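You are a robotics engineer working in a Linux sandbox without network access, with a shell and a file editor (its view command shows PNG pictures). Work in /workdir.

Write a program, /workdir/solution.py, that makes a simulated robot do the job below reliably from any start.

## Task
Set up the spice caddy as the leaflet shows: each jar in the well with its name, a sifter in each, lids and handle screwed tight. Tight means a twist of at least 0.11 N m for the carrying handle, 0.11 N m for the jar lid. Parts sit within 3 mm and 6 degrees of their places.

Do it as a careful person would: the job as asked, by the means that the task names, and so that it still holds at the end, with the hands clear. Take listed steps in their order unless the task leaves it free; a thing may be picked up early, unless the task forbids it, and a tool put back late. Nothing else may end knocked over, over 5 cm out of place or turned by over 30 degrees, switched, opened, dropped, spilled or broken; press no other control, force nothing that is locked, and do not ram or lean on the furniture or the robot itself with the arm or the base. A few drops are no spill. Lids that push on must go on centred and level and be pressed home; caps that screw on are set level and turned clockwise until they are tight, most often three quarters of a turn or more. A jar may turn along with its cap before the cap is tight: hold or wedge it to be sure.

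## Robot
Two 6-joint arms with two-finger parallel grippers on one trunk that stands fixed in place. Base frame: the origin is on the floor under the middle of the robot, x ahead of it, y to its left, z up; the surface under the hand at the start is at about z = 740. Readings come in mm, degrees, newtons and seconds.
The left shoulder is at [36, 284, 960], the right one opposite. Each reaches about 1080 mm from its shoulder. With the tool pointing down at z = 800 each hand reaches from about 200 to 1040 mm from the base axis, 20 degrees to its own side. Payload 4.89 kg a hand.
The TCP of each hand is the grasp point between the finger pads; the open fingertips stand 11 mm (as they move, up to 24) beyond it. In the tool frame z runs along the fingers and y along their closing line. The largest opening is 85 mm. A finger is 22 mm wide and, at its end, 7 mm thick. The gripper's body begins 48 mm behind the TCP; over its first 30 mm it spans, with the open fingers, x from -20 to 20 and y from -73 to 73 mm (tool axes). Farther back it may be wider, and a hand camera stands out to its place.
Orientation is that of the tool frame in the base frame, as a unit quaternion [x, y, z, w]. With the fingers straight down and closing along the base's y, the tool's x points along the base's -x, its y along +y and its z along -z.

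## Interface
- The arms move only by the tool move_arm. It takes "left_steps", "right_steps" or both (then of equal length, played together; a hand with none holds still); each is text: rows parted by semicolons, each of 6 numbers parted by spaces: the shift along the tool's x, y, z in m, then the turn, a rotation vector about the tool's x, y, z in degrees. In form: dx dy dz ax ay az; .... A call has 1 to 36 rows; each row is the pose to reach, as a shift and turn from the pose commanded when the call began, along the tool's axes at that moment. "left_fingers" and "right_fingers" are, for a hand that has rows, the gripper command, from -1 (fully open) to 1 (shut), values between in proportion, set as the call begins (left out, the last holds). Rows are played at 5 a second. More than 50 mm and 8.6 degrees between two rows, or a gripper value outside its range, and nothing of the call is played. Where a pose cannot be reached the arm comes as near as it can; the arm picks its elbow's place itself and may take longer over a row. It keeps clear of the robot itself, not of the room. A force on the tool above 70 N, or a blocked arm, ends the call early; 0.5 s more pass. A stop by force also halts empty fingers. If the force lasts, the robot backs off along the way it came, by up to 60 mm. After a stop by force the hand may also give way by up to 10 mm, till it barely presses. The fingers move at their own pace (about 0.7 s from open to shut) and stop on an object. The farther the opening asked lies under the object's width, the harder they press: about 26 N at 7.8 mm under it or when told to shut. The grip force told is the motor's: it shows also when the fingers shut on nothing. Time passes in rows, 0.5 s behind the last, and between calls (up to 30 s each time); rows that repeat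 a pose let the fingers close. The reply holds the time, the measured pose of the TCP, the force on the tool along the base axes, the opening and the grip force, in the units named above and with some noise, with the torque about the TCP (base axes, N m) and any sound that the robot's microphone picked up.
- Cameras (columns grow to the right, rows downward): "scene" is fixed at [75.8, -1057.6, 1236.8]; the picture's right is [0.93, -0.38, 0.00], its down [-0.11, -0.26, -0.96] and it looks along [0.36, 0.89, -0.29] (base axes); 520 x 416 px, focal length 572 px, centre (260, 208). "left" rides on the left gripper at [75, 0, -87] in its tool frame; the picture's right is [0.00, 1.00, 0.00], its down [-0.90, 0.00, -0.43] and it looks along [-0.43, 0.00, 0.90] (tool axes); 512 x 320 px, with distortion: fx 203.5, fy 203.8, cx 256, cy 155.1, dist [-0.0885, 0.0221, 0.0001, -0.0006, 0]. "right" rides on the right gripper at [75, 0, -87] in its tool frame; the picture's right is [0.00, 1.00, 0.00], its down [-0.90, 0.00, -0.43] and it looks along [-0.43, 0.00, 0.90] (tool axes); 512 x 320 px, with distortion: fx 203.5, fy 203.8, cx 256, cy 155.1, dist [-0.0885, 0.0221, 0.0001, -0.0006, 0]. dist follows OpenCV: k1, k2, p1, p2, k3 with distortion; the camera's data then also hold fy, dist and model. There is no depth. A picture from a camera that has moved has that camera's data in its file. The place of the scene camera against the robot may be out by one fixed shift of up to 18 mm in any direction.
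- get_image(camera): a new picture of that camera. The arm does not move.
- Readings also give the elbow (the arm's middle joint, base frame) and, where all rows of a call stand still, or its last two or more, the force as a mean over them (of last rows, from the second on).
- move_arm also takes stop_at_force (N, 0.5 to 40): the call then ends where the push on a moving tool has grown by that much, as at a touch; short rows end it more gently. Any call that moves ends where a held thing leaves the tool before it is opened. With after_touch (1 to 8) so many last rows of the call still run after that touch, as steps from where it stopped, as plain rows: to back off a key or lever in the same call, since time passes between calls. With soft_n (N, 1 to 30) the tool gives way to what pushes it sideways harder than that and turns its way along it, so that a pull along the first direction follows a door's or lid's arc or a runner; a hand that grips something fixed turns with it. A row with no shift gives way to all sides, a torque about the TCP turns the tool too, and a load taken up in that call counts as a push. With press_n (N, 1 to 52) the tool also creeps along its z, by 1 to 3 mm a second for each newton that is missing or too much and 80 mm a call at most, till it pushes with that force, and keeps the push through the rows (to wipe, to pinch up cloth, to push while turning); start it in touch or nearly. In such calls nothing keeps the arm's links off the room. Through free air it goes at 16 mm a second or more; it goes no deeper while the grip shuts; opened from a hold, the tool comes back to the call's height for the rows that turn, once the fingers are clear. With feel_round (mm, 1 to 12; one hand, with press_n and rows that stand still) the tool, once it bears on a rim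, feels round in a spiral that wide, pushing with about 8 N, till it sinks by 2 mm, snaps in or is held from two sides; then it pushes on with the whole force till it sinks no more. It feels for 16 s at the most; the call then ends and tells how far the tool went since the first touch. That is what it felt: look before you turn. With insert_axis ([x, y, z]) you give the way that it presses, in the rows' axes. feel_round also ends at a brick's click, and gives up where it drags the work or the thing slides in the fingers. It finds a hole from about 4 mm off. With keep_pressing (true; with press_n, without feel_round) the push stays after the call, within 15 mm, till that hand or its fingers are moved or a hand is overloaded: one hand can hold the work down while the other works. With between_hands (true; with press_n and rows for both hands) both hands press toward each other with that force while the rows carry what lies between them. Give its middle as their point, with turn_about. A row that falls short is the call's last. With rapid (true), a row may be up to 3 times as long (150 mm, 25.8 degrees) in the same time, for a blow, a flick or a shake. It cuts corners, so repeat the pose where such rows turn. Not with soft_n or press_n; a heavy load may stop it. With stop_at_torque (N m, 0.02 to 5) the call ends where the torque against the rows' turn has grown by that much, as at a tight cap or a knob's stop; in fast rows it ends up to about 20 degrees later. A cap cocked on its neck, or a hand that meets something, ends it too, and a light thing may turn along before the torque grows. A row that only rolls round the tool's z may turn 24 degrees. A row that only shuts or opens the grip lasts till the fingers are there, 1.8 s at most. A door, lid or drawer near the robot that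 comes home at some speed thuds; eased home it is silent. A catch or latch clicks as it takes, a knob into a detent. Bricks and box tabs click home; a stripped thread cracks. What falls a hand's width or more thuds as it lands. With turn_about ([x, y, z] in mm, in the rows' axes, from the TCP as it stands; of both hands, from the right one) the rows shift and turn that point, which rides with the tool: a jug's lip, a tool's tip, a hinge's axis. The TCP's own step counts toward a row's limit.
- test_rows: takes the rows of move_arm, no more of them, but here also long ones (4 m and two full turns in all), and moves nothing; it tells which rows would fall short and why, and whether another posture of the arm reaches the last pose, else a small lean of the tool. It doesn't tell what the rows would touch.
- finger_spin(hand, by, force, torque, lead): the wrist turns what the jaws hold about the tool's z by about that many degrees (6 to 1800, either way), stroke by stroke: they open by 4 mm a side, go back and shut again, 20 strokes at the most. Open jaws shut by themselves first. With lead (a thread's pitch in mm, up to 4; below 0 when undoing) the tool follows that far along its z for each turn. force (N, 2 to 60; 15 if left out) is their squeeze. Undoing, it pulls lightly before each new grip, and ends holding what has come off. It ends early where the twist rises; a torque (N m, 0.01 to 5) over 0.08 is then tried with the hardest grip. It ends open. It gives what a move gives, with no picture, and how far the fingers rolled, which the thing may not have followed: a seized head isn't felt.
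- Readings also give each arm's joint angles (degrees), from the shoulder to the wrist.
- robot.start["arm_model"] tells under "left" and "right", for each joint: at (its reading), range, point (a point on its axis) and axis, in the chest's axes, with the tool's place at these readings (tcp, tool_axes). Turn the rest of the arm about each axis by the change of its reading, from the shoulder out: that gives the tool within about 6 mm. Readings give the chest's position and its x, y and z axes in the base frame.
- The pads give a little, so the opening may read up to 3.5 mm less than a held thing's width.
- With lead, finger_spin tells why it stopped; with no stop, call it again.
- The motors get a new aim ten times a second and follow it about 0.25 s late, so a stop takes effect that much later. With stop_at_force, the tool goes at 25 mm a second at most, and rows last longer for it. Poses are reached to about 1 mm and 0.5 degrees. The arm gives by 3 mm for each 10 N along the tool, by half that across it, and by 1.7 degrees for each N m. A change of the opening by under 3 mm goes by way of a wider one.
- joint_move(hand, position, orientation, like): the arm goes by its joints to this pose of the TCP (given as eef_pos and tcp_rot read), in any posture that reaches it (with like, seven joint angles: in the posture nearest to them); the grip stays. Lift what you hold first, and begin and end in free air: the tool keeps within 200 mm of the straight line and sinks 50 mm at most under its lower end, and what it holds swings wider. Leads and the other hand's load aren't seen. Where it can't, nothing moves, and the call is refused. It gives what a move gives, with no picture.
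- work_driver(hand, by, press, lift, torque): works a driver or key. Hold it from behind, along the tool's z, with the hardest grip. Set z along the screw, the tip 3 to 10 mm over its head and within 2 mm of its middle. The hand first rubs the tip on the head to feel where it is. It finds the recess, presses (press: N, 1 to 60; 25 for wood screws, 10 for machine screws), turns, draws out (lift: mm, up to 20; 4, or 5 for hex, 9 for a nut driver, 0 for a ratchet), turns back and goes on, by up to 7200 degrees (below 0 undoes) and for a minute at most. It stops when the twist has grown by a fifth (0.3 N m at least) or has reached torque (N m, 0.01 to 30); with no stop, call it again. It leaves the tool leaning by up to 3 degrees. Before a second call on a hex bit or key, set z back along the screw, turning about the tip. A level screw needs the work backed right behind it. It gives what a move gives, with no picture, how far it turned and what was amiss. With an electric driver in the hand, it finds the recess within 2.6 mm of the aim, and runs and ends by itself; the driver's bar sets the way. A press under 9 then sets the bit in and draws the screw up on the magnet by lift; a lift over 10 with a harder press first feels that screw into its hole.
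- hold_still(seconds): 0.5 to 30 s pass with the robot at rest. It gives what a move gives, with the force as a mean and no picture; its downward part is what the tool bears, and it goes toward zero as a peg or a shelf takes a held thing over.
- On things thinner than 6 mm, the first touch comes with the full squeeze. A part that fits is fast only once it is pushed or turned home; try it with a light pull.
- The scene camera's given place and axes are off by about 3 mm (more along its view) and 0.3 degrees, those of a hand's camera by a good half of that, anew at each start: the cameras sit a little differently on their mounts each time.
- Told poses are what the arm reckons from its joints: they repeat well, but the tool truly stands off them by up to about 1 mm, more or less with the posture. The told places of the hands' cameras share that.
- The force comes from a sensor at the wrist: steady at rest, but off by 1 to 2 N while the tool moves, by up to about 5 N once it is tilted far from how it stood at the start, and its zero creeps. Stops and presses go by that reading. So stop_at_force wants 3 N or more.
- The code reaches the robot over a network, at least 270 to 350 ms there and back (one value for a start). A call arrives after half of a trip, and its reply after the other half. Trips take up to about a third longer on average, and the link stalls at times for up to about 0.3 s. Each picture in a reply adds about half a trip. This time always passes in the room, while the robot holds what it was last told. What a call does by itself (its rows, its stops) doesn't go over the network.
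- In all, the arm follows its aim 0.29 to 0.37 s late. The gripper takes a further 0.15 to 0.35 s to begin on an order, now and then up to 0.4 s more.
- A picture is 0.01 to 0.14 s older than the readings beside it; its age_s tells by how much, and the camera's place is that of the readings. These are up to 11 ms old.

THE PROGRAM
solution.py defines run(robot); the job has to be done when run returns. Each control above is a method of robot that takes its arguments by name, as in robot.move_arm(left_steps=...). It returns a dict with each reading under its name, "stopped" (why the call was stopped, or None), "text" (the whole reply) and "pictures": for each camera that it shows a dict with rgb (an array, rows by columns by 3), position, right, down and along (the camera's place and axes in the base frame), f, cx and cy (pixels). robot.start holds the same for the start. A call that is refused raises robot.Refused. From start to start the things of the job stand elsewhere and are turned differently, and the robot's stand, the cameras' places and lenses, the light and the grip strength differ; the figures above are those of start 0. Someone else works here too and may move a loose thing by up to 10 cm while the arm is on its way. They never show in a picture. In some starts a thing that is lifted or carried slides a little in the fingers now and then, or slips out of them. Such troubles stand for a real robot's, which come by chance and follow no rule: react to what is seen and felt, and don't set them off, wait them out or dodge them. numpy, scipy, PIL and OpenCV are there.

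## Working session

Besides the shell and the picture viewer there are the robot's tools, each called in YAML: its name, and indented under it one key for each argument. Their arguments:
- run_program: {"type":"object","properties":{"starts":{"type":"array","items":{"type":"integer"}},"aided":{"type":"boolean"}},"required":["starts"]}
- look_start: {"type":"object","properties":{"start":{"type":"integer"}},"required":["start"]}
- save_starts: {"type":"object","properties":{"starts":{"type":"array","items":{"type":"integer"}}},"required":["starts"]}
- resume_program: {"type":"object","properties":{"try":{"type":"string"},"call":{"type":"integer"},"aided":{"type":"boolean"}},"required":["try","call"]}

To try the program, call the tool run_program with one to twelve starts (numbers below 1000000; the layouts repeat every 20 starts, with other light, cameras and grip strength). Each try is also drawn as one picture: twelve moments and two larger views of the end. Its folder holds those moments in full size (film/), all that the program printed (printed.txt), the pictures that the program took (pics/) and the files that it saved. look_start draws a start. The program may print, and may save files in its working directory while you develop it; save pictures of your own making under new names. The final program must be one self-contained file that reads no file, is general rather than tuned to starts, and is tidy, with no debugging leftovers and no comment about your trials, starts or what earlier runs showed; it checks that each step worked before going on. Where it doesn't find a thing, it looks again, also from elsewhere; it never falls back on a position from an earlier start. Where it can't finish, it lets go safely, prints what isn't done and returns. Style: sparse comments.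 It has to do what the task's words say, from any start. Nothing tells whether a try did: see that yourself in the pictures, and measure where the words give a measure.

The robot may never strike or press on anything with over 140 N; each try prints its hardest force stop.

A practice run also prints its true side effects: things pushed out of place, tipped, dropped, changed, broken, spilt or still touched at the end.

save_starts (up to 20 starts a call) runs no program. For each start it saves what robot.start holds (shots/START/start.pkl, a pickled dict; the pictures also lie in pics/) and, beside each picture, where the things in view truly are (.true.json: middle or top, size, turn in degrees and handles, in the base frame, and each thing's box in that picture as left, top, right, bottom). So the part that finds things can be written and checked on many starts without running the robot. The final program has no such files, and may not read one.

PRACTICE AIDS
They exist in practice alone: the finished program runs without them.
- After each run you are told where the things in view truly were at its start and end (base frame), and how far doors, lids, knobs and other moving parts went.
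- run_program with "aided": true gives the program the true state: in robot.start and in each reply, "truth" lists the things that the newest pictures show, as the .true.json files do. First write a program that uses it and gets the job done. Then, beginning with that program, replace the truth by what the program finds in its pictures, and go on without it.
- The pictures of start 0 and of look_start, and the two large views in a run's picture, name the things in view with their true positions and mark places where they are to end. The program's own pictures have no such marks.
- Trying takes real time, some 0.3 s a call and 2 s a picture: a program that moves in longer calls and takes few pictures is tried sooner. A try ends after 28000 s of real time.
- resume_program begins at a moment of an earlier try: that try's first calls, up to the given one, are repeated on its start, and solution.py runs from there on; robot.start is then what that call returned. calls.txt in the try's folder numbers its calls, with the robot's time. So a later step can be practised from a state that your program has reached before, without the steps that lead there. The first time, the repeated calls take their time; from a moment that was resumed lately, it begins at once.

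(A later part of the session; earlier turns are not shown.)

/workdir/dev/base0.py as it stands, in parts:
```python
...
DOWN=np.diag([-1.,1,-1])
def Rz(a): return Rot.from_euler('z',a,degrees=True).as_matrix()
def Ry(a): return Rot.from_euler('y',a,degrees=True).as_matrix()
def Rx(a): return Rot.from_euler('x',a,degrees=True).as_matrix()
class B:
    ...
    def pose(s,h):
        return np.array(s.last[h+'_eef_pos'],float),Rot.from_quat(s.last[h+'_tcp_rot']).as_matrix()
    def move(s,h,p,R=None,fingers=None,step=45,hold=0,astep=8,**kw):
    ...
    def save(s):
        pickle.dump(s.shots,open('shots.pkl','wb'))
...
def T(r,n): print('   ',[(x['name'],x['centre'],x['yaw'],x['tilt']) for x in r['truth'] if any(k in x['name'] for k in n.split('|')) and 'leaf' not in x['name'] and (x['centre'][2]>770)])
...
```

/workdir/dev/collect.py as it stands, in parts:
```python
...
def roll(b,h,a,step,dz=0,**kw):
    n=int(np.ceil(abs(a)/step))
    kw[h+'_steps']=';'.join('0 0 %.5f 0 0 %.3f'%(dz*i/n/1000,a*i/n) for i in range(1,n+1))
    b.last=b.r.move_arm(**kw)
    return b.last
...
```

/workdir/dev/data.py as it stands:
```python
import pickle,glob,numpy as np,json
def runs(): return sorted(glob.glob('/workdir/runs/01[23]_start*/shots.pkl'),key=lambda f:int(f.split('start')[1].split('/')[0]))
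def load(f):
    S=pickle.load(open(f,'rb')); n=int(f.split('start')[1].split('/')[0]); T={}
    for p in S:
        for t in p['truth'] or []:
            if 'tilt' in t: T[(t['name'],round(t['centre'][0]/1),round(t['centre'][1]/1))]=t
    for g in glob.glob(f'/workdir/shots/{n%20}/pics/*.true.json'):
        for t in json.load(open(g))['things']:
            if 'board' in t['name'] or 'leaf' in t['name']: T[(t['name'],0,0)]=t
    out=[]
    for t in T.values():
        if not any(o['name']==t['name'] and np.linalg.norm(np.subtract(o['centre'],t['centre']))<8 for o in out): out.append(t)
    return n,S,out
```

View /tmp/a.png

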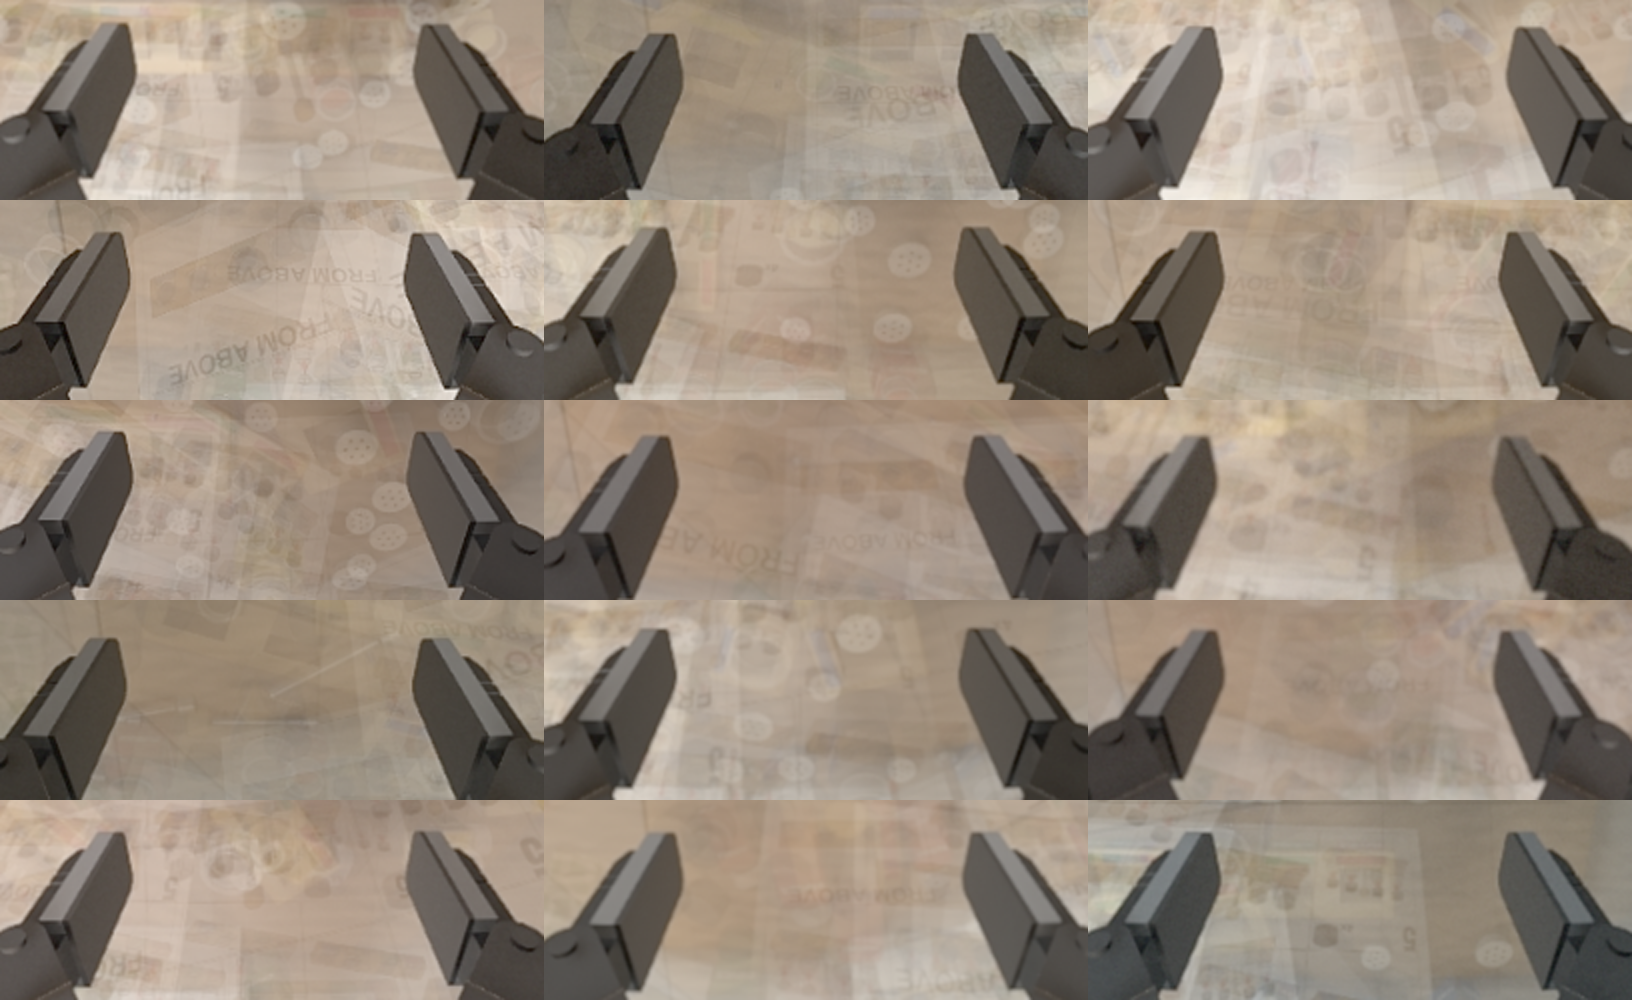

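```bash
cd /workdir/dev; cat > exp9.py <<'E'
def both(b,goals):
    kw={};D={}
    for h,(p,R) in goals.items():
        p0,R0=b.cmd[h]
        D[h]=(R0.T@(np.array(p,float)-p0),Rot.from_matrix(R0.T@R).as_rotvec(degrees=True))
    n=int(max(max(np.ceil(np.linalg.norm(d)/48),np.ceil(np.linalg.norm(w)/8)) for d,w in D.values()))
    for h,(d,w) in D.items():
        kw[h+'_steps']=';'.join(' '.join('%.5f'%v for v in np.r_[d*i/n/1000,w*i/n]) for i in range(1,n+1))
        b.cmd[h]=(np.array(goals[h][0],float),goals[h][1])
    b.last=b.r.move_arm(**kw)
def pic(b,h,tag):
    first=b.pose(h)
    r=b.r.get_image(camera=h)
    b.last=b.r.hold_still(seconds=.5)
    p=dict(r['pictures'][h]);p.update(hand=h,tag=tag,tcp=b.pose(h),first=first,cmd=b.cmd[h],q=b.last[h+'_joint angles'],width=b.last[h+'_grip_width'],truth=r.get('truth'))
    b.shots.append(p)
def run(robot):
    b=B(robot)
    park={'left':([430,330,1100],DOWN),'right':([430,-400,1100],DOWN)}
    both(b,park)
    c=np.array([x for x in robot.start['truth'] if x['name']=='spice caddy'][0]['centre'])
    for h in ('left','right'):
        b.move(h,[c[0],c[1],980],DOWN)
        for yaw in (0,65,130,0,-65,-130,0):
            R=Rz(yaw)@DOWN
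            b.move(h,[c[0],c[1],980],R,astep=22)
            pic(b,h,'yaw')
        b.move(h,[c[0],c[1],930],DOWN,hold=2);pic(b,h,'low')
        for R in (Rx(25),Rx(-25),Ry(25)):
            R=R@DOWN
            b.move(h,np.array([c[0],c[1],790])-R[:,2]*200,R,hold=1);pic(b,h,'tilt')
        b.move(h,*park[h])
    b.save()
E
cat base0.py exp9.py > ../solution.py
```

```text
(no output)
```

run_program:
  starts: [20,22,23]
  aided: true

```text
start 20: the program ran to its end; ended at 94 s after 71 calls; force stops 0; side effects: none; picture: runs/014_start20/film.png
truly, at the start (base frame, mm): spice caddy middle [575.0, 75.0, 775.0], turned -90.0 degrees; paprika jar middle [703.0, -18.0, 802.0], turned -177.0 degrees; sifter insert middle [534.0, 460.0, 747.0], turned -118.0 degrees; chives jar middle [630.0, -195.0, 802.0], turned 62.0 degrees; sifter insert middle [625.0, 463.0, 747.0], turned 75.0 degrees; garlic jar middle [740.0, 50.0, 802.0], turned 24.0 degrees; sifter insert middle [468.0, 325.0, 747.0], turned 82.0 degrees; pepper jar middle [661.0, 265.0, 802.0], turned 59.0 degrees; sifter insert middle [714.0, 398.0, 759.0], turned -11.0 degrees; carrying handle middle [717.0, -117.0, 827.0], turned -3.0 degrees; jar lid middle [477.0, 3.0, 758.0], turned -168.0 degrees; jar lid middle [723.0, -210.0, 764.0], turned -110.0 degrees; jar lid middle [653.0, -300.0, 759.0], turned 31.0 degrees; jar lid middle [486.0, -67.0, 761.0], turned -16.0 degrees; short walnut board middle [635.0, 75.0, 752.0], turned -90.0 degrees; green napkin middle [724.0, -659.0, 757.0], its own corners [[809.0, -718.0, 743.0], [740.0, -671.0, 740.0], [624.0, -586.0, 741.0], [725.0, -709.0, 780.0]], 19% lying open
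truly, at the end (base frame, mm): spice caddy middle [575.0, 75.0, 775.0], turned -90.0 degrees; paprika jar middle [703.0, -18.0, 802.0], turned -177.0 degrees; sifter insert middle [534.0, 460.0, 747.0], turned -118.0 degrees; chives jar middle [630.0, -195.0, 802.0], turned 62.0 degrees; sifter insert middle [625.0, 463.0, 747.0], turned 75.0 degrees; garlic jar middle [740.0, 50.0, 802.0], turned 24.0 degrees; sifter insert middle [468.0, 325.0, 747.0], turned 82.0 degrees; pepper jar middle [661.0, 265.0, 802.0], turned 59.0 degrees; sifter insert middle [714.0, 398.0, 759.0], turned -11.0 degrees; carrying handle middle [717.0, -117.0, 827.0], turned -3.0 degrees; jar lid middle [477.0, 3.0, 758.0], turned -168.0 degrees; jar lid middle [723.0, -210.0, 764.0], turned -110.0 degrees; jar lid middle [653.0, -300.0, 759.0], turned 31.0 degrees; jar lid middle [486.0, -67.0, 761.0], turned -16.0 degrees; red napkin middle [479.0, -669.0, 759.0], its own corners [[529.0, -734.0, 741.0], [543.0, -616.0, 742.0], [456.0, -544.0, 741.0], [421.0, -792.0, 741.0]], 32% lying open

start 22: the program ran to its end; ended at 94 s after 71 calls; force stops 0; side effects: none; picture: runs/014_start22/film.png
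truly, at the start (base frame, mm): spice caddy middle [516.0, 30.0, 771.0], turned 19.0 degrees; paprika jar middle [780.0, 245.0, 802.0], turned 50.0 degrees; sifter insert middle [530.0, 340.0, 750.0], turned 159.0 degrees; chives jar middle [792.0, -184.0, 802.0], turned 164.0 degrees; sifter insert middle [608.0, 290.0, 759.0], turned 91.0 degrees; garlic jar middle [805.0, 171.0, 802.0], turned 1.0 degrees; sifter insert middle [756.0, 383.0, 759.0], turned -165.0 degrees; pepper jar middle [745.0, 70.0, 802.0], turned -90.0 degrees; sifter insert middle [626.0, 406.0, 747.0], turned -161.0 degrees; carrying handle middle [764.0, -5.0, 827.0], turned 109.0 degrees; jar lid middle [510.0, -259.0, 752.0], turned -130.0 degrees; jar lid middle [846.0, -255.0, 758.0], turned 23.0 degrees; jar lid middle [673.0, -366.0, 752.0], turned -2.0 degrees; jar lid middle [618.0, -299.0, 764.0], turned 26.0 degrees
truly, at the end (base frame, mm): spice caddy middle [516.0, 30.0, 771.0], turned 19.0 degrees; paprika jar middle [780.0, 245.0, 802.0], turned 50.0 degrees; sifter insert middle [530.0, 340.0, 750.0], turned 159.0 degrees; chives jar middle [792.0, -184.0, 802.0], turned 164.0 degrees; sifter insert middle [608.0, 290.0, 759.0], turned 91.0 degrees; garlic jar middle [805.0, 171.0, 802.0], turned 1.0 degrees; sifter insert middle [756.0, 383.0, 759.0], turned -165.0 degrees; pepper jar middle [745.0, 70.0, 802.0], turned -90.0 degrees; sifter insert middle [626.0, 406.0, 747.0], turned -161.0 degrees; carrying handle middle [764.0, -5.0, 827.0], turned 109.0 degrees; jar lid middle [510.0, -259.0, 752.0], turned -130.0 degrees; jar lid middle [846.0, -255.0, 758.0], turned 23.0 degrees; jar lid middle [673.0, -366.0, 752.0], turned -2.0 degrees; jar lid middle [618.0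, -299.0, 764.0], turned 26.0 degrees

start 23: the program ran to its end; ended at 97 s after 71 calls; force stops 0; side effects: none; picture: runs/014_start23/film.png
truly, at the start (base frame, mm): spice caddy middle [544.0, -36.0, 772.0], turned 175.0 degrees; paprika jar middle [771.0, 183.0, 802.0], turned -9.0 degrees; sifter insert middle [750.0, 285.0, 759.0], turned 26.0 degrees; chives jar middle [806.0, -146.0, 802.0], turned -105.0 degrees; sifter insert middle [581.0, 297.0, 759.0], turned -179.0 degrees; garlic jar middle [579.0, 117.0, 802.0], turned 75.0 degrees; sifter insert middle [511.0, 122.0, 747.0], turned 160.0 degrees; pepper jar middle [625.0, -144.0, 802.0], turned -127.0 degrees; sifter insert middle [616.0, 357.0, 747.0], turned -114.0 degrees; carrying handle middle [515.0, -164.0, 815.0], turned -64.0 degrees; jar lid middle [668.0, -410.0, 752.0], turned 27.0 degrees; jar lid middle [705.0, -177.0, 764.0], turned -166.0 degrees; jar lid middle [513.0, -255.0, 752.0], turned -35.0 degrees; jar lid middle [525.0, -335.0, 758.0], turned -105.0 degrees; short walnut board middle [685.0, -25.0, 752.0], turned -90.0 degrees
truly, at the end (base frame, mm): spice caddy middle [544.0, -36.0, 772.0], turned 175.0 degrees; paprika jar middle [771.0, 183.0, 802.0], turned -9.0 degrees; sifter insert middle [750.0, 285.0, 759.0], turned 26.0 degrees; chives jar middle [806.0, -146.0, 802.0], turned -105.0 degrees; sifter insert middle [581.0, 297.0, 759.0], turned -179.0 degrees; garlic jar middle [579.0, 117.0, 802.0], turned 75.0 degrees; sifter insert middle [511.0, 122.0, 747.0], turned 160.0 degrees; pepper jar middle [625.0, -144.0, 802.0], turned -127.0 degrees; sifter insert middle [616.0, 357.0, 747.0], turned -114.0 degrees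; carrying handle middle [515.0, -164.0, 815.0], turned -64.0 degrees; jar lid middle [668.0, -410.0, 752.0], turned 27.0 degrees; jar lid middle [705.0, -177.0, 764.0], turned -166.0 degrees; jar lid middle [513.0, -255.0, 752.0], turned -35.0 degrees; jar lid middle [525.0, -335.0, 758.0], turned -105.0 degrees
```

```bash
cd /workdir/dev; cat > /tmp/t.py <<'E'
import sys; sys.path.insert(0,'/workdir/dev')
from data import *
from scipy.spatial.transform import Rotation as Rot
np.set_printoptions(suppress=True,precision=2,linewidth=200)
for n in (20,):
    S=pickle.load(open(f'/workdir/runs/014_start{n}/shots.pkl','rb'))
    for p in S:
        P,R=p['tcp']
        print(p['hand'],p['tag'],R.T@(p['position']-P),R.T@p['along']*100,R.T@p['right']*100,'cmd',P-p['cmd'][0],Rot.from_matrix(R@p['cmd'][1].T).as_rotvec(degrees=True),'first',p['first'][0]-P,p['q'][0],p['q'][6])
E
python3 /tmp/t.py
```

```text
left yaw [ 74.7   -1.35 -87.9 ] [-42.93  -0.27  90.32] [ -0.26 100.     0.17] cmd [-0.4 -0.3  0.1] [0.   0.   0.11] first [0. 0. 0.] 21.4 21.5
left yaw [ 76.54  -0.67 -87.56] [-42.98  -0.2   90.29] [ -0.08 100.     0.19] cmd [-0.3 -0.3  0.2] [ 0.04  0.16 -0.  ] first [0. 0. 0.] 21.4 86.4
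left yaw [ 76.36   0.62 -87.64] [-42.94   0.09  90.32] [ -0.15 100.    -0.17] cmd [-0.3 -0.3  0.3] [ 0.05  0.1  -0.16] first [ 0.   0.  -0.1] 21.4 151.2
left yaw [ 74.9   -1.43 -87.8 ] [-43.05  -0.21  90.26] [ -0.36 100.     0.06] cmd [-0.3 -0.4  0.3] [-0.11  0.   -0.11] first [0.  0.  0.1] 21.4 21.3
left yaw [ 73.86  -0.08 -87.66] [-43.06  -0.22  90.25] [ -0.41 100.     0.04] cmd [-0.3 -0.4  0.4] [-0.19  0.12  0.  ] first [0.  0.1 0. ] 21.3 -43.7
left yaw [ 74.24   1.23 -87.71] [-43.14  -0.1   90.22] [-0.31 99.99 -0.04] cmd [-0.3 -0.3  0.4] [0.01 0.26 0.16] first [-0.1  0.   0. ] 21.3 -108.5
left yaw [ 75.02  -1.3  -87.65] [-43.04  -0.24  90.26] [ -0.17 100.     0.19] cmd [-0.1 -0.6  0.7] [ 0.   -0.11  0.  ] first [0. 0. 0.] 21.4 21.4
left low [ 74.92  -1.3  -87.65] [-43.04  -0.24  90.27] [ -0.25 100.     0.15] cmd [ 0.  -0.6  0.1] [ 0.   -0.11  0.  ] first [ 0.1  0.  -0.1] 21.4 21.4
left tilt [ 75.26  -0.98 -88.44] [-43.07  -0.2   90.25] [ -0.08 100.     0.18] cmd [-0.6  -0.58  0.44] [ 0.07 -0.22 -0.05] first [ 0.1 -0.1  0. ] 35.6 38.4
left tilt [ 74.9   -0.82 -87.31] [-42.87  -0.36  90.34] [-0.2  99.99  0.3 ] cmd [ 0.3  -0.52  0.04] [0.04 0.   0.  ] first [-0.1  0.   0.1] 2.7 3.0
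left tilt [ 75.43  -1.3  -87.65] [-43.06  -0.05  90.26] [ -0.25 100.    -0.07] cmd [ 0.08 -0.3   0.24] [-0.11 -0.04  0.02] first [-0.1  0.   0.1] 16.3 14.9
right yaw [ 75.78  -0.25 -87.25] [-43.05  -0.13  90.25] [ -0.29 100.     0.01] cmd [ 0.2 -0.1  0.6] [0.   0.11 0.11] first [0. 0. 0.] 33.0 32.9
right yaw [ 75.47   0.39 -87.15] [-42.93  -0.13  90.31] [ -0.01 100.     0.12] cmd [ 0.2 -0.1  0.7] [ 0.04  0.16 -0.16] first [0. 0. 0.] 33.0 -31.9
right yaw [ 74.89   0.52 -87.24] [-43.02   0.11  90.27] [ -0.06 100.    -0.15] cmd [ 0.2 -0.1  0.8] [-0.1   0.05 -0.31] first [ 0.   0.  -0.1] 33.0 -96.7
right yaw [ 75.7    0.17 -87.1 ] [-43.01  -0.38  90.28] [ -0.44 100.     0.21] cmd [ 0.1 -0.1  0.7] [0.11 0.   0.  ] first [0.  0.  0.1] 33.0 33.1
right yaw [ 75.28  -0.53 -87.1 ] [-43.12  -0.24  90.22] [ -0.43 100.     0.05] cmd [ 0.1 -0.1  0.8] [0. 0. 0.] first [0. 0. 0.] 33.0 98.1
right yaw [ 74.62  -0.14 -87.1 ] [-43.14  -0.28  90.22] [ -0.52 100.     0.06] cmd [ 0.1 -0.1  0.8] [0.   0.   0.05] first [0. 0. 0.] 33.0 163.1
right yaw [ 75.63  -0.28 -87.15] [-42.98  -0.18  90.3 ] [ -0.06 100.     0.17] cmd [ 0.  -0.1  0.8] [ 0.11 -0.11 -0.34] first [0.  0.  0.1] 33.0 33.4
right low [ 75.72  -0.28 -87.45] [-42.96  -0.24  90.3 ] [ -0.17 100.     0.18] cmd [0.2 0.1 0.9] [ 0.11 -0.11 -0.34] first [ 0.1  0.  -0.1] 33.0 33.4
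right tilt [ 75.75  -0.06 -87.89] [-42.95  -0.16  90.3 ] [ -0.12 100.     0.11] cmd [0.1  0.02 0.44] [ 0.18 -0.31 -0.19] first [0.  0.  0.3] 18.0 19.8
right tilt [ 75.86  -0.58 -87.38] [-42.79  -0.01  90.38] [ -0.1  100.    -0.03] cmd [ 0.1  -0.22  0.84] [0.04 0.02 0.11] first [-0.2  0.1 -0.1] 43.9 46.5
right tilt [ 75.63  -0.5  -86.9 ] [-42.9   -0.01  90.33] [ -0.17 100.    -0.08] cmd [ 0.48 -0.5   1.14] [ 0.   -0.04  0.  ] first [0.3 0.  0.5] 26.2 24.0
```

```bash
cd /workdir/dev; cat > p1_shapes.py <<'E'
"""Sets up the spice caddy in the leaflet's order: handle, jars, sifters, lids.

Lengths are in mm and angles in degrees. Poses are 4 x 4 matrices in the base frame.
"""
import functools
import itertools

import cv2
import numpy as np
from scipy.spatial.transform import Rotation

TABLE_Z = 740.0
BOARD_Z = 752.0
HANDS = ("left", "right")
UP = np.array([0.0, 0.0, 1.0])
DOWN = np.diag([-1.0, 1.0, -1.0])
WELLS = {"pepper": 126.0, "garlic": 52.0, "chives": -52.0, "paprika": -126.0}
LABELS = {"pepper": "blue", "garlic": "yellow", "chives": "green", "paprika": "red"}
CONTENTS = {"pepper": "dark", "garlic": "pale", "chives": "green", "paprika": "red"}


# ---------------------------------------------------------------- geometry

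def unit(v):
    return v / (np.linalg.norm(v, axis=-1, keepdims=True) + 1e-12)


def turn(vector):
    return cv2.Rodrigues(np.radians(np.asarray(vector, float)))[0]


def turn_vector(matrix):
    return Rotation.from_matrix(matrix[:3, :3]).as_rotvec(degrees=True)


def heading(angle):
    return turn(UP * angle)[:, 0]


def bearing(v):
    return np.degrees(np.arctan2(v[1], v[0]))


def angle_between(a, b):
    return np.degrees(np.arccos(np.clip(unit(a) @ unit(b), -1, 1)))


def wrap(angle, period=360.0):
    return (angle + period / 2) % period - period / 2


def pose_of(position=(0, 0, 0), rotation=np.eye(3)):
    pose = np.eye(4)
    pose[:3, :3], pose[:3, 3] = rotation, position
    return pose


def inverse(pose):
    return pose_of(-pose[:3, 3] @ pose[:3, :3], pose[:3, :3].T)


def shifted(pose, by):
    return pose_of(pose[:3, 3] + by, pose[:3, :3])


def apply(pose, points):
    return np.asarray(points) @ pose[:3, :3].T + pose[:3, 3]


def grid(*axes):
    return np.stack(np.meshgrid(*axes, indexing="ij"), -1).reshape(-1, len(axes)).astype(float)


class Solid:
    """A box, or a cylinder about its z axis."""

    def __init__(self, pose, half, is_round=False, colour=None):
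        self.pose, self.half = pose, np.asarray(half, float)
        self.is_round, self.colour = is_round, colour

    def placed(self, pose):
        return Solid(pose @ self.pose, self.half, self.is_round, self.colour)

    def local(self, points):
        return (points - self.pose[:3, 3]) @ self.pose[:3, :3]

    def distance(self, points):
        p = np.abs(self.local(points))
        if self.is_round:
            over = np.stack([np.hypot(p[:, 0], p[:, 1]), p[:, 2]], 1) - self.half[1:]
        else:
            over = p - self.half
        return np.linalg.norm(np.maximum(over, 0), axis=1) + np.minimum(over.max(1), 0)

    def entry(self, eye, points, grow=0.0):
        """The share of the way from eye to each point at which the solid is met, else inf."""
        start, half = self.local(eye), self.half + grow
        way = self.local(points) - start + 1e-9
        a, b = (-half - start) / way, (half - start) / way
        near, far = np.minimum(a, b).max(1), np.maximum(a, b).min(1)
        if self.is_round:
            square = (way[:, :2] ** 2).sum(1)
            middle = -(way[:, :2] @ start[:2]) / square
            spread = middle ** 2 - (start[:2] @ start[:2] - half[0] ** 2) / square
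            spread = np.sqrt(np.maximum(spread, 0))
            near, far = np.maximum(near, middle - spread), np.minimum(far, middle + spread)
        return np.where((near < far) & (far > 0), near, np.inf)


def box(x, y, z, colour=None):
    low, high = np.sort([x, y, z]).T
    return Solid(pose_of((low + high) / 2), (high - low) / 2, False, colour)


def cylinder(radius, z0, z1, colour=None):
    return Solid(pose_of(UP * (z0 + z1) / 2), (radius, radius, abs(z1 - z0) / 2), True, colour)


def link(a, b, width, thickness):
    """A bar between two (y, z) points."""
    a, b = np.r_[0.0, a], np.r_[0.0, b]
    axis = unit(b - a)
    rotation = np.stack([[1, 0, 0], np.cross(axis, [1, 0, 0]), axis], 1)
    half = (width / 2, thickness / 2, (np.linalg.norm(b - a) + thickness) / 2)
    return Solid(pose_of((a + b) / 2, rotation), half)


def hidden(solids, eye, points, grow):
    covered = np.zeros(len(points), bool)
    for solid in solids:
        covered |= solid.entry(eye, points, grow) < 1
    return covered


# ---------------------------------------------------------------- shapes
# An edge is a row of: point, tangent, direction toward its lighter side (zero if unknown).

def line(a, b, lighter=(0, 0, 0), step=3.0):
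    a, b = np.asarray(a, float), np.asarray(b, float)
    count = max(int(np.linalg.norm(b - a) / step), 2)
    points = np.linspace(a, b, count + 1)[1:-1]
    return np.hstack([points, np.tile(np.r_[unit(b - a), lighter], (len(points), 1))])


def loop(corners, step=3.0):
    return np.vstack([line(a, b, step=step) for a, b in zip(corners, np.roll(corners, 1, 0))])


def rectangle(x, y, z, half_x, half_y, step=3.0):
    signs = ((1, 1), (1, -1), (-1, -1), (-1, 1))
    return loop([(x + i * half_x, y + j * half_y, z) for i, j in signs], step)


def circle(radius, z, lighter=0, centre=(0, 0), count=40):
    angles = np.linspace(0, 2 * np.pi, count, endpoint=False)
    out = np.stack([np.cos(angles), np.sin(angles), 0 * angles], 1)
    return np.hstack([out * radius + (*centre, z), np.cross(UP, out), out * lighter])


def turned(edges, angle):
    return (edges.reshape(-1, 3) @ turn(UP * angle).T).reshape(edges.shape)


class Shape:
    """solids are what is seen, hull is what is touched. tone: the outside is lighter (1) or darker (-1)."""

    def __init__(self, solids, edges, hull=None, tone=0):
        self.solids, self.hull = solids, hull or solids
        self.edges, self.tone = np.vstack(edges), tone

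    def outline(self, eye):
        """The edges that show from a place in the shape's own frame."""
        edges = [self.edges]
        reach = np.hypot(eye[0], eye[1])
        for solid in self.solids:
            radius, _, half = solid.half
            if solid.is_round and reach > 1.3 * radius:
                for side in (-1, 1):
                    out = heading(bearing(eye) + side * np.degrees(np.arccos(radius / reach)))
                    middle = solid.pose[:3, 3] + out * radius
                    edges.append(line(middle - UP * half, middle + UP * half, out * self.tone))
        edges = np.vstack(edges)
        return edges[~hidden(self.solids, eye, edges[:, :3], -0.15)]


def caddy_shape():
    """Its origin is the middle of the top face."""
    edges = [rectangle(0, 0, 0, 162, 40, 4)]
    solids = [box((-162, 162), (-40, 40), (-35, 0), "bamboo")]
    for spice, x in WELLS.items():
        edges += [rectangle(x, 0, 0, 22.75, 22.75, 4), rectangle(x, -31.5, 0.3, 26, 5.5)]
        solids.append(box((x - 26, x + 26), (-37, -26), (-1, 0.3), LABELS[spice]))
        solids.append(box((x - 26, x + 26), (-40.2, -39), (-28.5, -6.5), LABELS[spice]))
    return Shape(solids, edges, solids[:1] + [cylinder(3, 0, 12)])


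def jar_shape(spice):
    solids = [box((-20, 20), (-20, 20), (-47, 26), CONTENTS[spice]), cylinder(14, 26, 33, CONTENTS[spice])]
    edges = [circle(17.5, 50, -1), circle(15, 50, 1), circle(14, 33, count=24)]
    side = np.vstack([loop([(22, -19, -15.5), (22, 19, -15.5), (22, 19, 18.5), (22, -19, 18.5)]),
                      line((20, -18, -47), (20, 18, -47)), line((19.3, 19.3, -47), (19.3, 19.3, -15))])
    for angle in (0, 90, 180, 270):
        label = box((21, 22), (-19, 19), (-15.5, 18.5), LABELS[spice])
        solids.append(label.placed(pose_of(rotation=turn(UP * angle))))
        edges.append(turned(side, angle))
    return Shape(solids, edges, [box((-22, 22), (-22, 22), (-50, 31)), cylinder(17.5, 31, 50)])


def sifter_shape():
    holes = [(0, 0)] + [9.5 * heading(angle)[:2] for angle in range(0, 360, 60)]
    edges = [circle(17.5, 7, -1), circle(17.5, -1, -1), circle(14.25, -7, -1, count=20)]
    return Shape([cylinder(17.5, -1, 7, "white"), cylinder(14.25, -7, -1, "white")], edges, tone=-1)


def lid_shape():
    return Shape([cylinder(22, -12, 12, "dark")], [circle(22, 12), circle(22, -12)])


def handle_shape():
    solids = [cylinder(16, 49, 71, "bamboo"), cylinder(6, -61, 45), cylinder(10, -75, -61)]
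    return Shape(solids, [circle(10, -75, count=24), circle(10, -61, count=24)],
                 [cylinder(16, 45, 75)] + solids[1:])


def tip_depth(width):
    """How far the fingertips stand beyond the TCP at an opening."""
    return np.sqrt(57.15 ** 2 - (width / 2 - 5) ** 2) - 32.3


def pad_shape():
    tip, solids, edges = tip_depth(85), [], []
    for s in (-1, 1):
        solids.append(box((-11, 11), (42.5 * s, 49.5 * s), (tip - 37.5, tip)))
        edges += [line((11, 42.5 * s, tip), (11, 49.5 * s, tip), UP, 1.7),
                  line((11, 42.5 * s, tip), (-11, 42.5 * s, tip), (0, -s, 0)),
                  line((-11, 42.5 * s, tip), (-11, 42.5 * s, tip - 37.5), (0, -s, 0))]
    return Shape(solids, edges)


@functools.lru_cache(None)
def gripper_solids(width):
    half, tip = width / 2, tip_depth(width)
    swing = 41.1 - np.degrees(np.arcsin((half - 5) / 57.15))
    elbow = np.array([30.6, -83.1]) + (turn(UP * swing) @ [31.5, -4.1, 0])[:2]
    knuckle, heel = (half + 7.7, tip - 44.3), (half + 25.6, tip - 50.8)
    solids = [box((-20, 20), (-40, 40), (-100, -68)), box((-38, 38), (-36, 36), (-100, -80)),
              cylinder(40, -190, -100), box((-55, -28), (-20, 20), (-120, -83))]
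    for s in (-1, 1):
        solids += [box((-11, 11), (half * s, (half + 7) * s), (tip - 37.5, tip)),
                   box((-8, 8), ((half + 7) * s, (half + 14) * s), (tip - 44, tip - 6))]
        for a, b, size in (((12.7, -76.6), knuckle, 39), (knuckle, heel, 27), (heel, elbow, 27), (elbow, (30.6, -83.1), 27)):
            solids.append(link((a[0] * s, a[1]), (b[0] * s, b[1]), size, 12))
    return solids
E
cat > p2_views.py <<'E'
from p1_shapes import *  #D


# ---------------------------------------------------------------- pictures

NOMINAL_MOUNT = pose_of((75, 0, -87), np.stack([[0, 1, 0], [-0.9029, 0, -0.4299], [-0.4299, 0, 0.9029]], 1))


class View:
    """A picture of a hand's camera. The camera's axes are right, down and along."""

    def __init__(self, picture, mount, width):
        self.image = np.asarray(picture["rgb"], np.float32)
        axes = np.stack([picture[name] for name in ("right", "down", "along")], 1)
        self.tool = pose_of(picture["position"], turn(turn_vector(axes))) @ inverse(NOMINAL_MOUNT)
        self.pose = self.tool @ mount
        self.focal = np.array([picture["f"], picture.get("fy", picture["f"])])
        self.centre = np.array([picture["cx"], picture["cy"]]) - 0.5
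        self.distortion = picture.get("dist", np.zeros(5))
        self.width = int(round(width))
        self.blockers = [solid.placed(self.tool) for solid in gripper_solids(self.width)]

    @property
    def eye(self):
        return self.pose[:3, 3]

    def project(self, points):
        p = (points - self.eye) @ self.pose[:3, :3]
        depth = np.maximum(p[..., 2], 1e-3)
        x, y = np.clip(p[..., 0] / depth, -3, 3), np.clip(p[..., 1] / depth, -3, 3)
        k1, k2, p1, p2 = self.distortion[:4]
        r = x * x + y * y
        gain = 1 + k1 * r + k2 * r * r
        bent = [x * gain + 2 * p1 * x * y + p2 * (r + 2 * x * x), y * gain + p1 * (r + 2 * y * y) + 2 * p2 * x * y]
        return np.stack(bent, -1) * self.focal + self.centre

    def shows(self, points, solids=(), grow=2.0):
        pixels = self.project(points)
        inside = ((pixels > 3) & (pixels < np.array(self.image.shape[1::-1]) - 4)).all(1)
        inside[inside] = ~hidden([*self.blockers, *solids], self.eye, points[inside], grow)
        return inside


def sample(image, pixels):
    return cv2.remap(image, pixels.astype(np.float32), None, cv2.INTER_LINEAR, borderMode=cv2.BORDER_REPLICATE)


def visible_edges(shape, pose, view, others):
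    edges = shape.outline(apply(inverse(pose), view.eye))
    return edges[view.shows(apply(pose, edges[:, :3]), others)]


def edge_profiles(view, pose, edges, offsets):
    """The contrast at offsets (pixels) across each edge, and the edges' normals in the picture."""
    points = apply(pose, edges[:, :3])
    pixels = view.project(points)
    tangent = unit(view.project(points + 0.1 * edges[:, 3:6] @ pose[:3, :3].T) - pixels)
    normal = tangent[:, ::-1] * (1, -1)
    lighter = np.sign(((view.project(points + 0.1 * edges[:, 6:] @ pose[:3, :3].T) - pixels) * normal).sum(1))
    places = pixels[:, None] + offsets[:, None] * normal[:, None]
    before, after = (sum(sample(view.image, places + (side * normal + along * tangent)[:, None])
                         for along in (-1, 0, 1)) / 3 for side in (-0.7, 0.7))
    change, level = after - before, (after + before) / 2 + 12
    brightness = (change * unit(level)).sum(2)
    tint = np.linalg.norm(change - brightness[..., None] * unit(level), axis=2)
    contrast = np.hypot(brightness, 2.5 * tint) / np.linalg.norm(level.mean(1), axis=1)[:, None]
    contrast[change[..., 2] * lighter[:, None] < 0] = 0
    return contrast, normal


def match_edges(view, pose, edges, spread):
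    """For each edge: its distance (pixels) to the likeliest one in the picture, a weight and the normal."""
    offsets = np.arange(-np.ceil(2 * spread + 1), np.ceil(2 * spread + 1) + 0.1, 0.5)
    contrast, normal = edge_profiles(view, pose, edges, offsets)
    left, middle, right = contrast[:, :-2], contrast[:, 1:-1], contrast[:, 2:]
    merit = middle * ((middle >= left) & (middle > right)) * np.exp(-0.5 * (offsets[1:-1] / spread) ** 2)
    best = np.arange(len(edges)), merit.argmax(1)
    a, b, c = left[best], middle[best], right[best]
    gap = offsets[best[1] + 1] + 0.25 * np.clip((c - a) / np.maximum(2 * b - a - c, 1e-6), -1, 1)
    return gap, (merit[best] > 0) * b ** 2 / (b ** 2 + 0.15 ** 2), normal


def fit(shape, pose, views, freedom, others=(), axes=np.eye(3), spreads=(3, 3, 2, 2, 1.5, 1.2, 1, 1)):
    """Moves a pose until the shape's edges lie on those of the pictures.

    freedom holds the expected errors of the pose along and about the given axes.
    Returns the pose, the share of edges that agree and the number of edges in sight.
    """
    stiffness = np.diag(1 / np.square(freedom))
    moved, agree = np.zeros(6), np.zeros(0)
    for number, spread in enumerate(spreads):
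        if number % 4 == 0:
            seen = [(view, visible_edges(shape, pose, view, others)) for view in views]
            seen = [(view, edges) for view, edges in seen if len(edges) > 3]
        if not seen:
            return pose, 0.0, 0
        rows = []
        for view, edges in seen:
            gap, weight, normal = match_edges(view, pose, edges, spread)
            points = apply(pose, edges[:, :3])
            slope = ((view.project(points[:, None] + 0.1 * np.eye(3)) - view.project(points)[:, None])
                     * normal[:, None]).sum(2) / 0.1
            lever = np.radians(np.cross(points - pose[:3, 3], slope))
            rows.append(np.column_stack([slope @ axes, lever @ axes, gap, weight]))
        rows = np.vstack(rows)
        slope, gap, weight, step = rows[:, :6], rows[:, 6], rows[:, 7], np.zeros(6)
        for _ in range(4):
            trust = weight / (1 + ((gap - slope @ step) / (0.7 * spread)) ** 2) ** 2
            step = np.linalg.solve(slope.T * trust @ slope + stiffness, slope.T * trust @ gap - stiffness @ moved)
        moved += step
        pose = pose_of(pose[:3, 3] + axes @ step[:3], turn(axes @ step[3:]) @ pose[:3, :3])
        agree = weight * np.exp(-0.5 * ((gap - slope @ step) / 0.8) ** 2)
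    return pose, agree.mean(), len(agree)


def calibrate_mount(pictures):
    """The camera's pose on the hand, from the open finger pads in its pictures."""
    view = View(dict(pictures[0], rgb=np.mean([p["rgb"] for p in pictures], 0)), NOMINAL_MOUNT, 85)
    view.pose, view.blockers = NOMINAL_MOUNT, []
    pads = fit(pad_shape(), np.eye(4), [view], (3, 3, 3, 0.2, 0.02, 0.2))[0]
    return inverse(pads) @ NOMINAL_MOUNT
E
cat > dbg.py <<'E'
import sys; sys.path.insert(0,'/workdir/dev')
from p2_views import *
from data import *
np.set_printoptions(suppress=True,precision=2,linewidth=200)
def mkviews(S):
    M={h:calibrate_mount([p for p in S if p['hand']==h and p['width']>84][:5]) for h in HANDS}
    V=[]
    for p in S:
        v=View(p,M[p['hand']],p['width']);v.hand=p['hand'];v.tag=p['tag'];v.p=p;V.append(v)
    return V,M
def crop(view,items,centre,size=50,z=5,gam=.7,txt=''):
    c=view.project(np.asarray(centre,float)).round()
    A=np.array([[z,0,-(c[0]-size)*z],[0,z,-(c[1]-size)*z]],float)
    im=cv2.warpAffine(view.image[...,::-1].copy(),A,(int(2*size*z),int(2*size*z)),flags=cv2.INTER_CUBIC)
    im=(255*(np.clip(im,0,255)/255)**gam).astype(np.uint8)
    for k,(shape,pose) in enumerate(items):
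        e=visible_edges(shape,pose,view,[])
        for q in view.project(apply(pose,e[:,:3])):
            q=A@np.r_[q,1]
            cv2.circle(im,(int(q[0]*16),int(q[1]*16)),14,[(255,255,0),(255,0,255),(0,255,0)][k%3],-1,cv2.LINE_AA,4)
    cv2.putText(im,txt,(2,12),0,.42,(0,255,255),1)
    return im
def sheet(ims,n,f='/tmp/a.png'):
    ims=list(ims)
    while len(ims)%n: ims.append(ims[0]*0)
    cv2.imwrite(f,np.vstack([np.hstack(ims[i:i+n]) for i in range(0,len(ims),n)]))
E
cat > /tmp/t.py <<'E'
import sys; sys.path.insert(0,'/workdir/dev')
from dbg import *
import time
A=[]
for f in runs():
    n,S,T=load(f); V,M=mkviews(S)
    for h in HANDS:
        d=inverse(NOMINAL_MOUNT)@M[h]; A.append(np.r_[d[:3,3],turn_vector(d)])
A=np.array(A);print(A[:8]);print(A.mean(0),A.std(0))
cs=caddy_shape()
for n in (20,22):
    n,S,T=load(f'/workdir/runs/014_start{n}/shots.pkl'); V,M=mkviews(S)
    t=[t for t in T if t['name']=='spice caddy'][0]; print(t['centre'],t['yaw'],t['tilt'])
    P=pose_of(np.add(t['centre'],[0,0,11.5]),turn(UP*t['yaw']))
    P=fit(cs,P,V,(9,9,9,3,3,3),spreads=(5,5,4,4,3,3,2,2,1,1))[0]
    for v in V:
        t0=time.time();Q,a,m=fit(cs,P,[v],(9,9,9,.05,.05,3))
        off=v.tool[:3,3]-v.p['tcp'][0]
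        print(v.hand,v.tag,Q[:3,3],turn_vector(Q),'%.2f'%a,m,'tcpframe',Q[:3,3]-off,'%.3f'%(time.time()-t0))
    if n==20: sheet([crop(V[7],[(cs,fit(cs,P,[V[7]],(9,9,9,3,3,3))[0])],apply(P,[x,0,0]),75,6) for x in (85,-85)],2)
E
python3 /tmp/t.py
```

```text
[[-0.82  2.58  0.27 -0.   -0.04 -0.08]
 [-1.41 -0.51 -0.69 -0.   -0.02 -0.02]
 [-1.32  2.02  3.38 -0.   -0.02 -0.03]
 [ 1.57 -0.36 -1.15 -0.   -0.01 -0.02]
 [ 0.21  1.53  0.73 -0.    0.    0.01]
 [-0.47  0.23 -0.45 -0.   -0.02 -0.03]
 [ 0.7   0.02 -0.93 -0.   -0.01 -0.02]
 [-1.56 -0.25  4.31 -0.   -0.01 -0.  ]]
[ 0.04  0.55  0.74 -0.   -0.   -0.01] [0.94 0.91 2.07 0.   0.02 0.03]
[575.0, 75.0, 775.0] -90.0 0
left yaw [574.91  73.13 786.21] [ -1.46   1.24 -90.05] 0.69 502 tcpframe [574.66  74.83 785.36] 0.036
left yaw [574.9   73.63 785.78] [ -1.46   1.25 -90.04] 0.70 462 tcpframe [574.74  75.42 785.24] 0.046
left yaw [574.38  74.27 785.25] [ -1.45   1.25 -90.09] 0.71 488 tcpframe [573.98  75.77 784.66] 0.040
left yaw [575.09  73.05 786.04] [ -1.46   1.24 -90.08] 0.68 502 tcpframe [574.93  74.79 785.19] 0.037
left yaw [574.36  73.33 786.  ] [ -1.46   1.24 -90.03] 0.70 461 tcpframe [574.23  74.6  785.28] 0.037
left yaw [573.91  73.66 785.29] [ -1.46   1.24 -90.07] 0.71 488 tcpframe [573.7   75.03 784.45] 0.038
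left yaw [575.02  72.98 786.05] [ -1.46   1.24 -90.08] 0.68 502 tcpframe [575.    74.57 785.35] 0.036
left low [575.06  73.19 786.33] [ -1.46   1.24 -90.09] 0.70 502 tcpframe [574.94  74.81 785.64] 0.043
left tilt [575.    73.65 786.17] [ -1.46   1.24 -90.01] 0.70 502 tcpframe [575.18  75.38 785.32] 0.043
left tilt [574.64  73.08 787.03] [ -1.46   1.24 -90.1 ] 0.71 502 tcpframe [574.65  74.1  786.32] 0.039
left tilt [574.52  73.37 785.16] [ -1.45   1.24 -90.04] 0.72 502 tcpframe [574.56  74.8  784.36] 0.038
right yaw [574.95  74.11 786.62] [ -1.46   1.24 -90.01] 0.70 502 tcpframe [575.66  74.58 786.32] 0.039
right yaw [575.26  75.05 786.08] [ -1.46   1.25 -90.04] 0.72 470 tcpframe [575.72  75.41 785.98] 0.037
right yaw [574.05  75.41 785.1 ] [ -1.45   1.25 -90.04] 0.70 489 tcpframe [574.6   75.68 784.84] 0.037
right yaw [574.95  74.24 786.41] [ -1.46   1.24 -90.01] 0.71 502 tcpframe [575.63  74.58 786.3 ] 0.036
right yaw [574.07  73.95 786.38] [ -1.47   1.24 -90.03] 0.71 467 tcpframe [574.94  74.2  786.17] 0.036
right yaw [573.3   74.77 785.85] [ -1.46   1.24 -90.06] 0.70 490 tcpframe [574.09  74.79 785.63] 0.037
right yaw [575.07  74.15 786.41] [ -1.46   1.24 -90.01] 0.71 502 tcpframe [575.71  74.62 786.26] 0.037
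right low [574.82  74.17 787.01] [ -1.46   1.24 -90.03] 0.72 502 tcpframe [575.58  74.73 786.58] 0.037
right tilt [575.15  74.54 786.82] [ -1.47   1.24 -90.04] 0.72 502 tcpframe [575.94  75.12 786.15] 0.046
right tilt [574.52  73.99 787.74] [ -1.46   1.24 -90.06] 0.72 502 tcpframe [575.57  74.46 787.28] 0.038
right tilt [574.27  74.08 784.72] [ -1.46   1.24 -89.99] 0.71 502 tcpframe [574.99  74.64 784.57] 0.037
[516.0, 30.0, 771.0] 19.0 3
left yaw [515.58  30.45 781.47] [-1.25 -2.91 18.78] 0.66 465 tcpframe [515.78  29.5  780.67] 0.042
left yaw [515.13  31.07 781.29] [-1.26 -2.91 18.75] 0.66 493 tcpframe [515.22  30.1  780.61] 0.042
left yaw [514.29  30.63 781.29] [-1.26 -2.9  18.79] 0.66 502 tcpframe [514.6   29.5  780.63] 0.037
left yaw [515.37  30.47 781.53] [-1.25 -2.9  18.79] 0.66 464 tcpframe [515.69  29.43 780.86] 0.035
left yaw [515.65  29.35 781.22] [-1.25 -2.9  18.81] 0.62 502 tcpframe [516.04  28.58 780.44] 0.037
left yaw [514.84  29.32 781.  ] [-1.25 -2.9  18.76] 0.62 482 tcpframe [515.05  28.36 780.39] 0.035
left yaw [515.25  30.4  781.47] [-1.25 -2.91 18.79] 0.66 464 tcpframe [515.77  29.47 780.72] 0.035
left low [515.64  30.17 781.64] [-1.25 -2.9  18.8 ] 0.65 445 tcpframe [515.84  29.31 780.88] 0.033
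left tilt [515.44  30.69 782.54] [-1.25 -2.91 18.79] 0.65 459 tcpframe [515.82  29.81 781.5 ] 0.039
left tilt [515.44  29.49 781.92] [-1.25 -2.9  18.81] 0.65 473 tcpframe [515.79  28.76 781.22] 0.035
left tilt [515.34  30.42 781.33] [-1.25 -2.9  18.76] 0.63 502 tcpframe [515.26  29.65 780.83] 0.039
right yaw [516.92  31.16 782.6 ] [-1.25 -2.9  18.81] 0.73 471 tcpframe [516.4   30.75 782.12] 0.035
right yaw [516.41  31.24 782.52] [-1.25 -2.91 18.86] 0.74 496 tcpframe [515.76  30.92 782.17] 0.037
right yaw [516.13  31.18 782.79] [-1.25 -2.9  18.86] 0.74 502 tcpframe [515.53  30.66 782.18] 0.036
right yaw [516.57  31.02 782.94] [-1.25 -2.9  18.79] 0.73 469 tcpframe [516.13  30.8  782.45] 0.034
right yaw [517.12  30.6  782.13] [-1.25 -2.91 18.83] 0.70 502 tcpframe [516.7   30.23 781.84] 0.036
right yaw [516.43  30.75 782.43] [-1.25 -2.9  18.75] 0.67 487 tcpframe [515.85  30.11 782.14] 0.036
right yaw [516.44  31.1  783.  ] [-1.25 -2.9  18.8 ] 0.73 468 tcpframe [516.11  30.69 782.33] 0.035
right low [516.45  31.08 783.13] [-1.25 -2.9  18.78] 0.72 454 tcpframe [516.19  30.56 782.74] 0.034
right tilt [516.53  30.99 783.33] [-1.26 -2.91 18.84] 0.69 466 tcpframe [516.07  30.79 782.86] 0.034
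right tilt [516.75  30.58 782.06] [-1.25 -2.91 18.78] 0.68 484 tcpframe [516.59  29.88 781.78] 0.035
right tilt [516.7   31.15 781.85] [-1.25 -2.91 18.81] 0.69 502 tcpframe [515.88  30.83 781.34] 0.037
```

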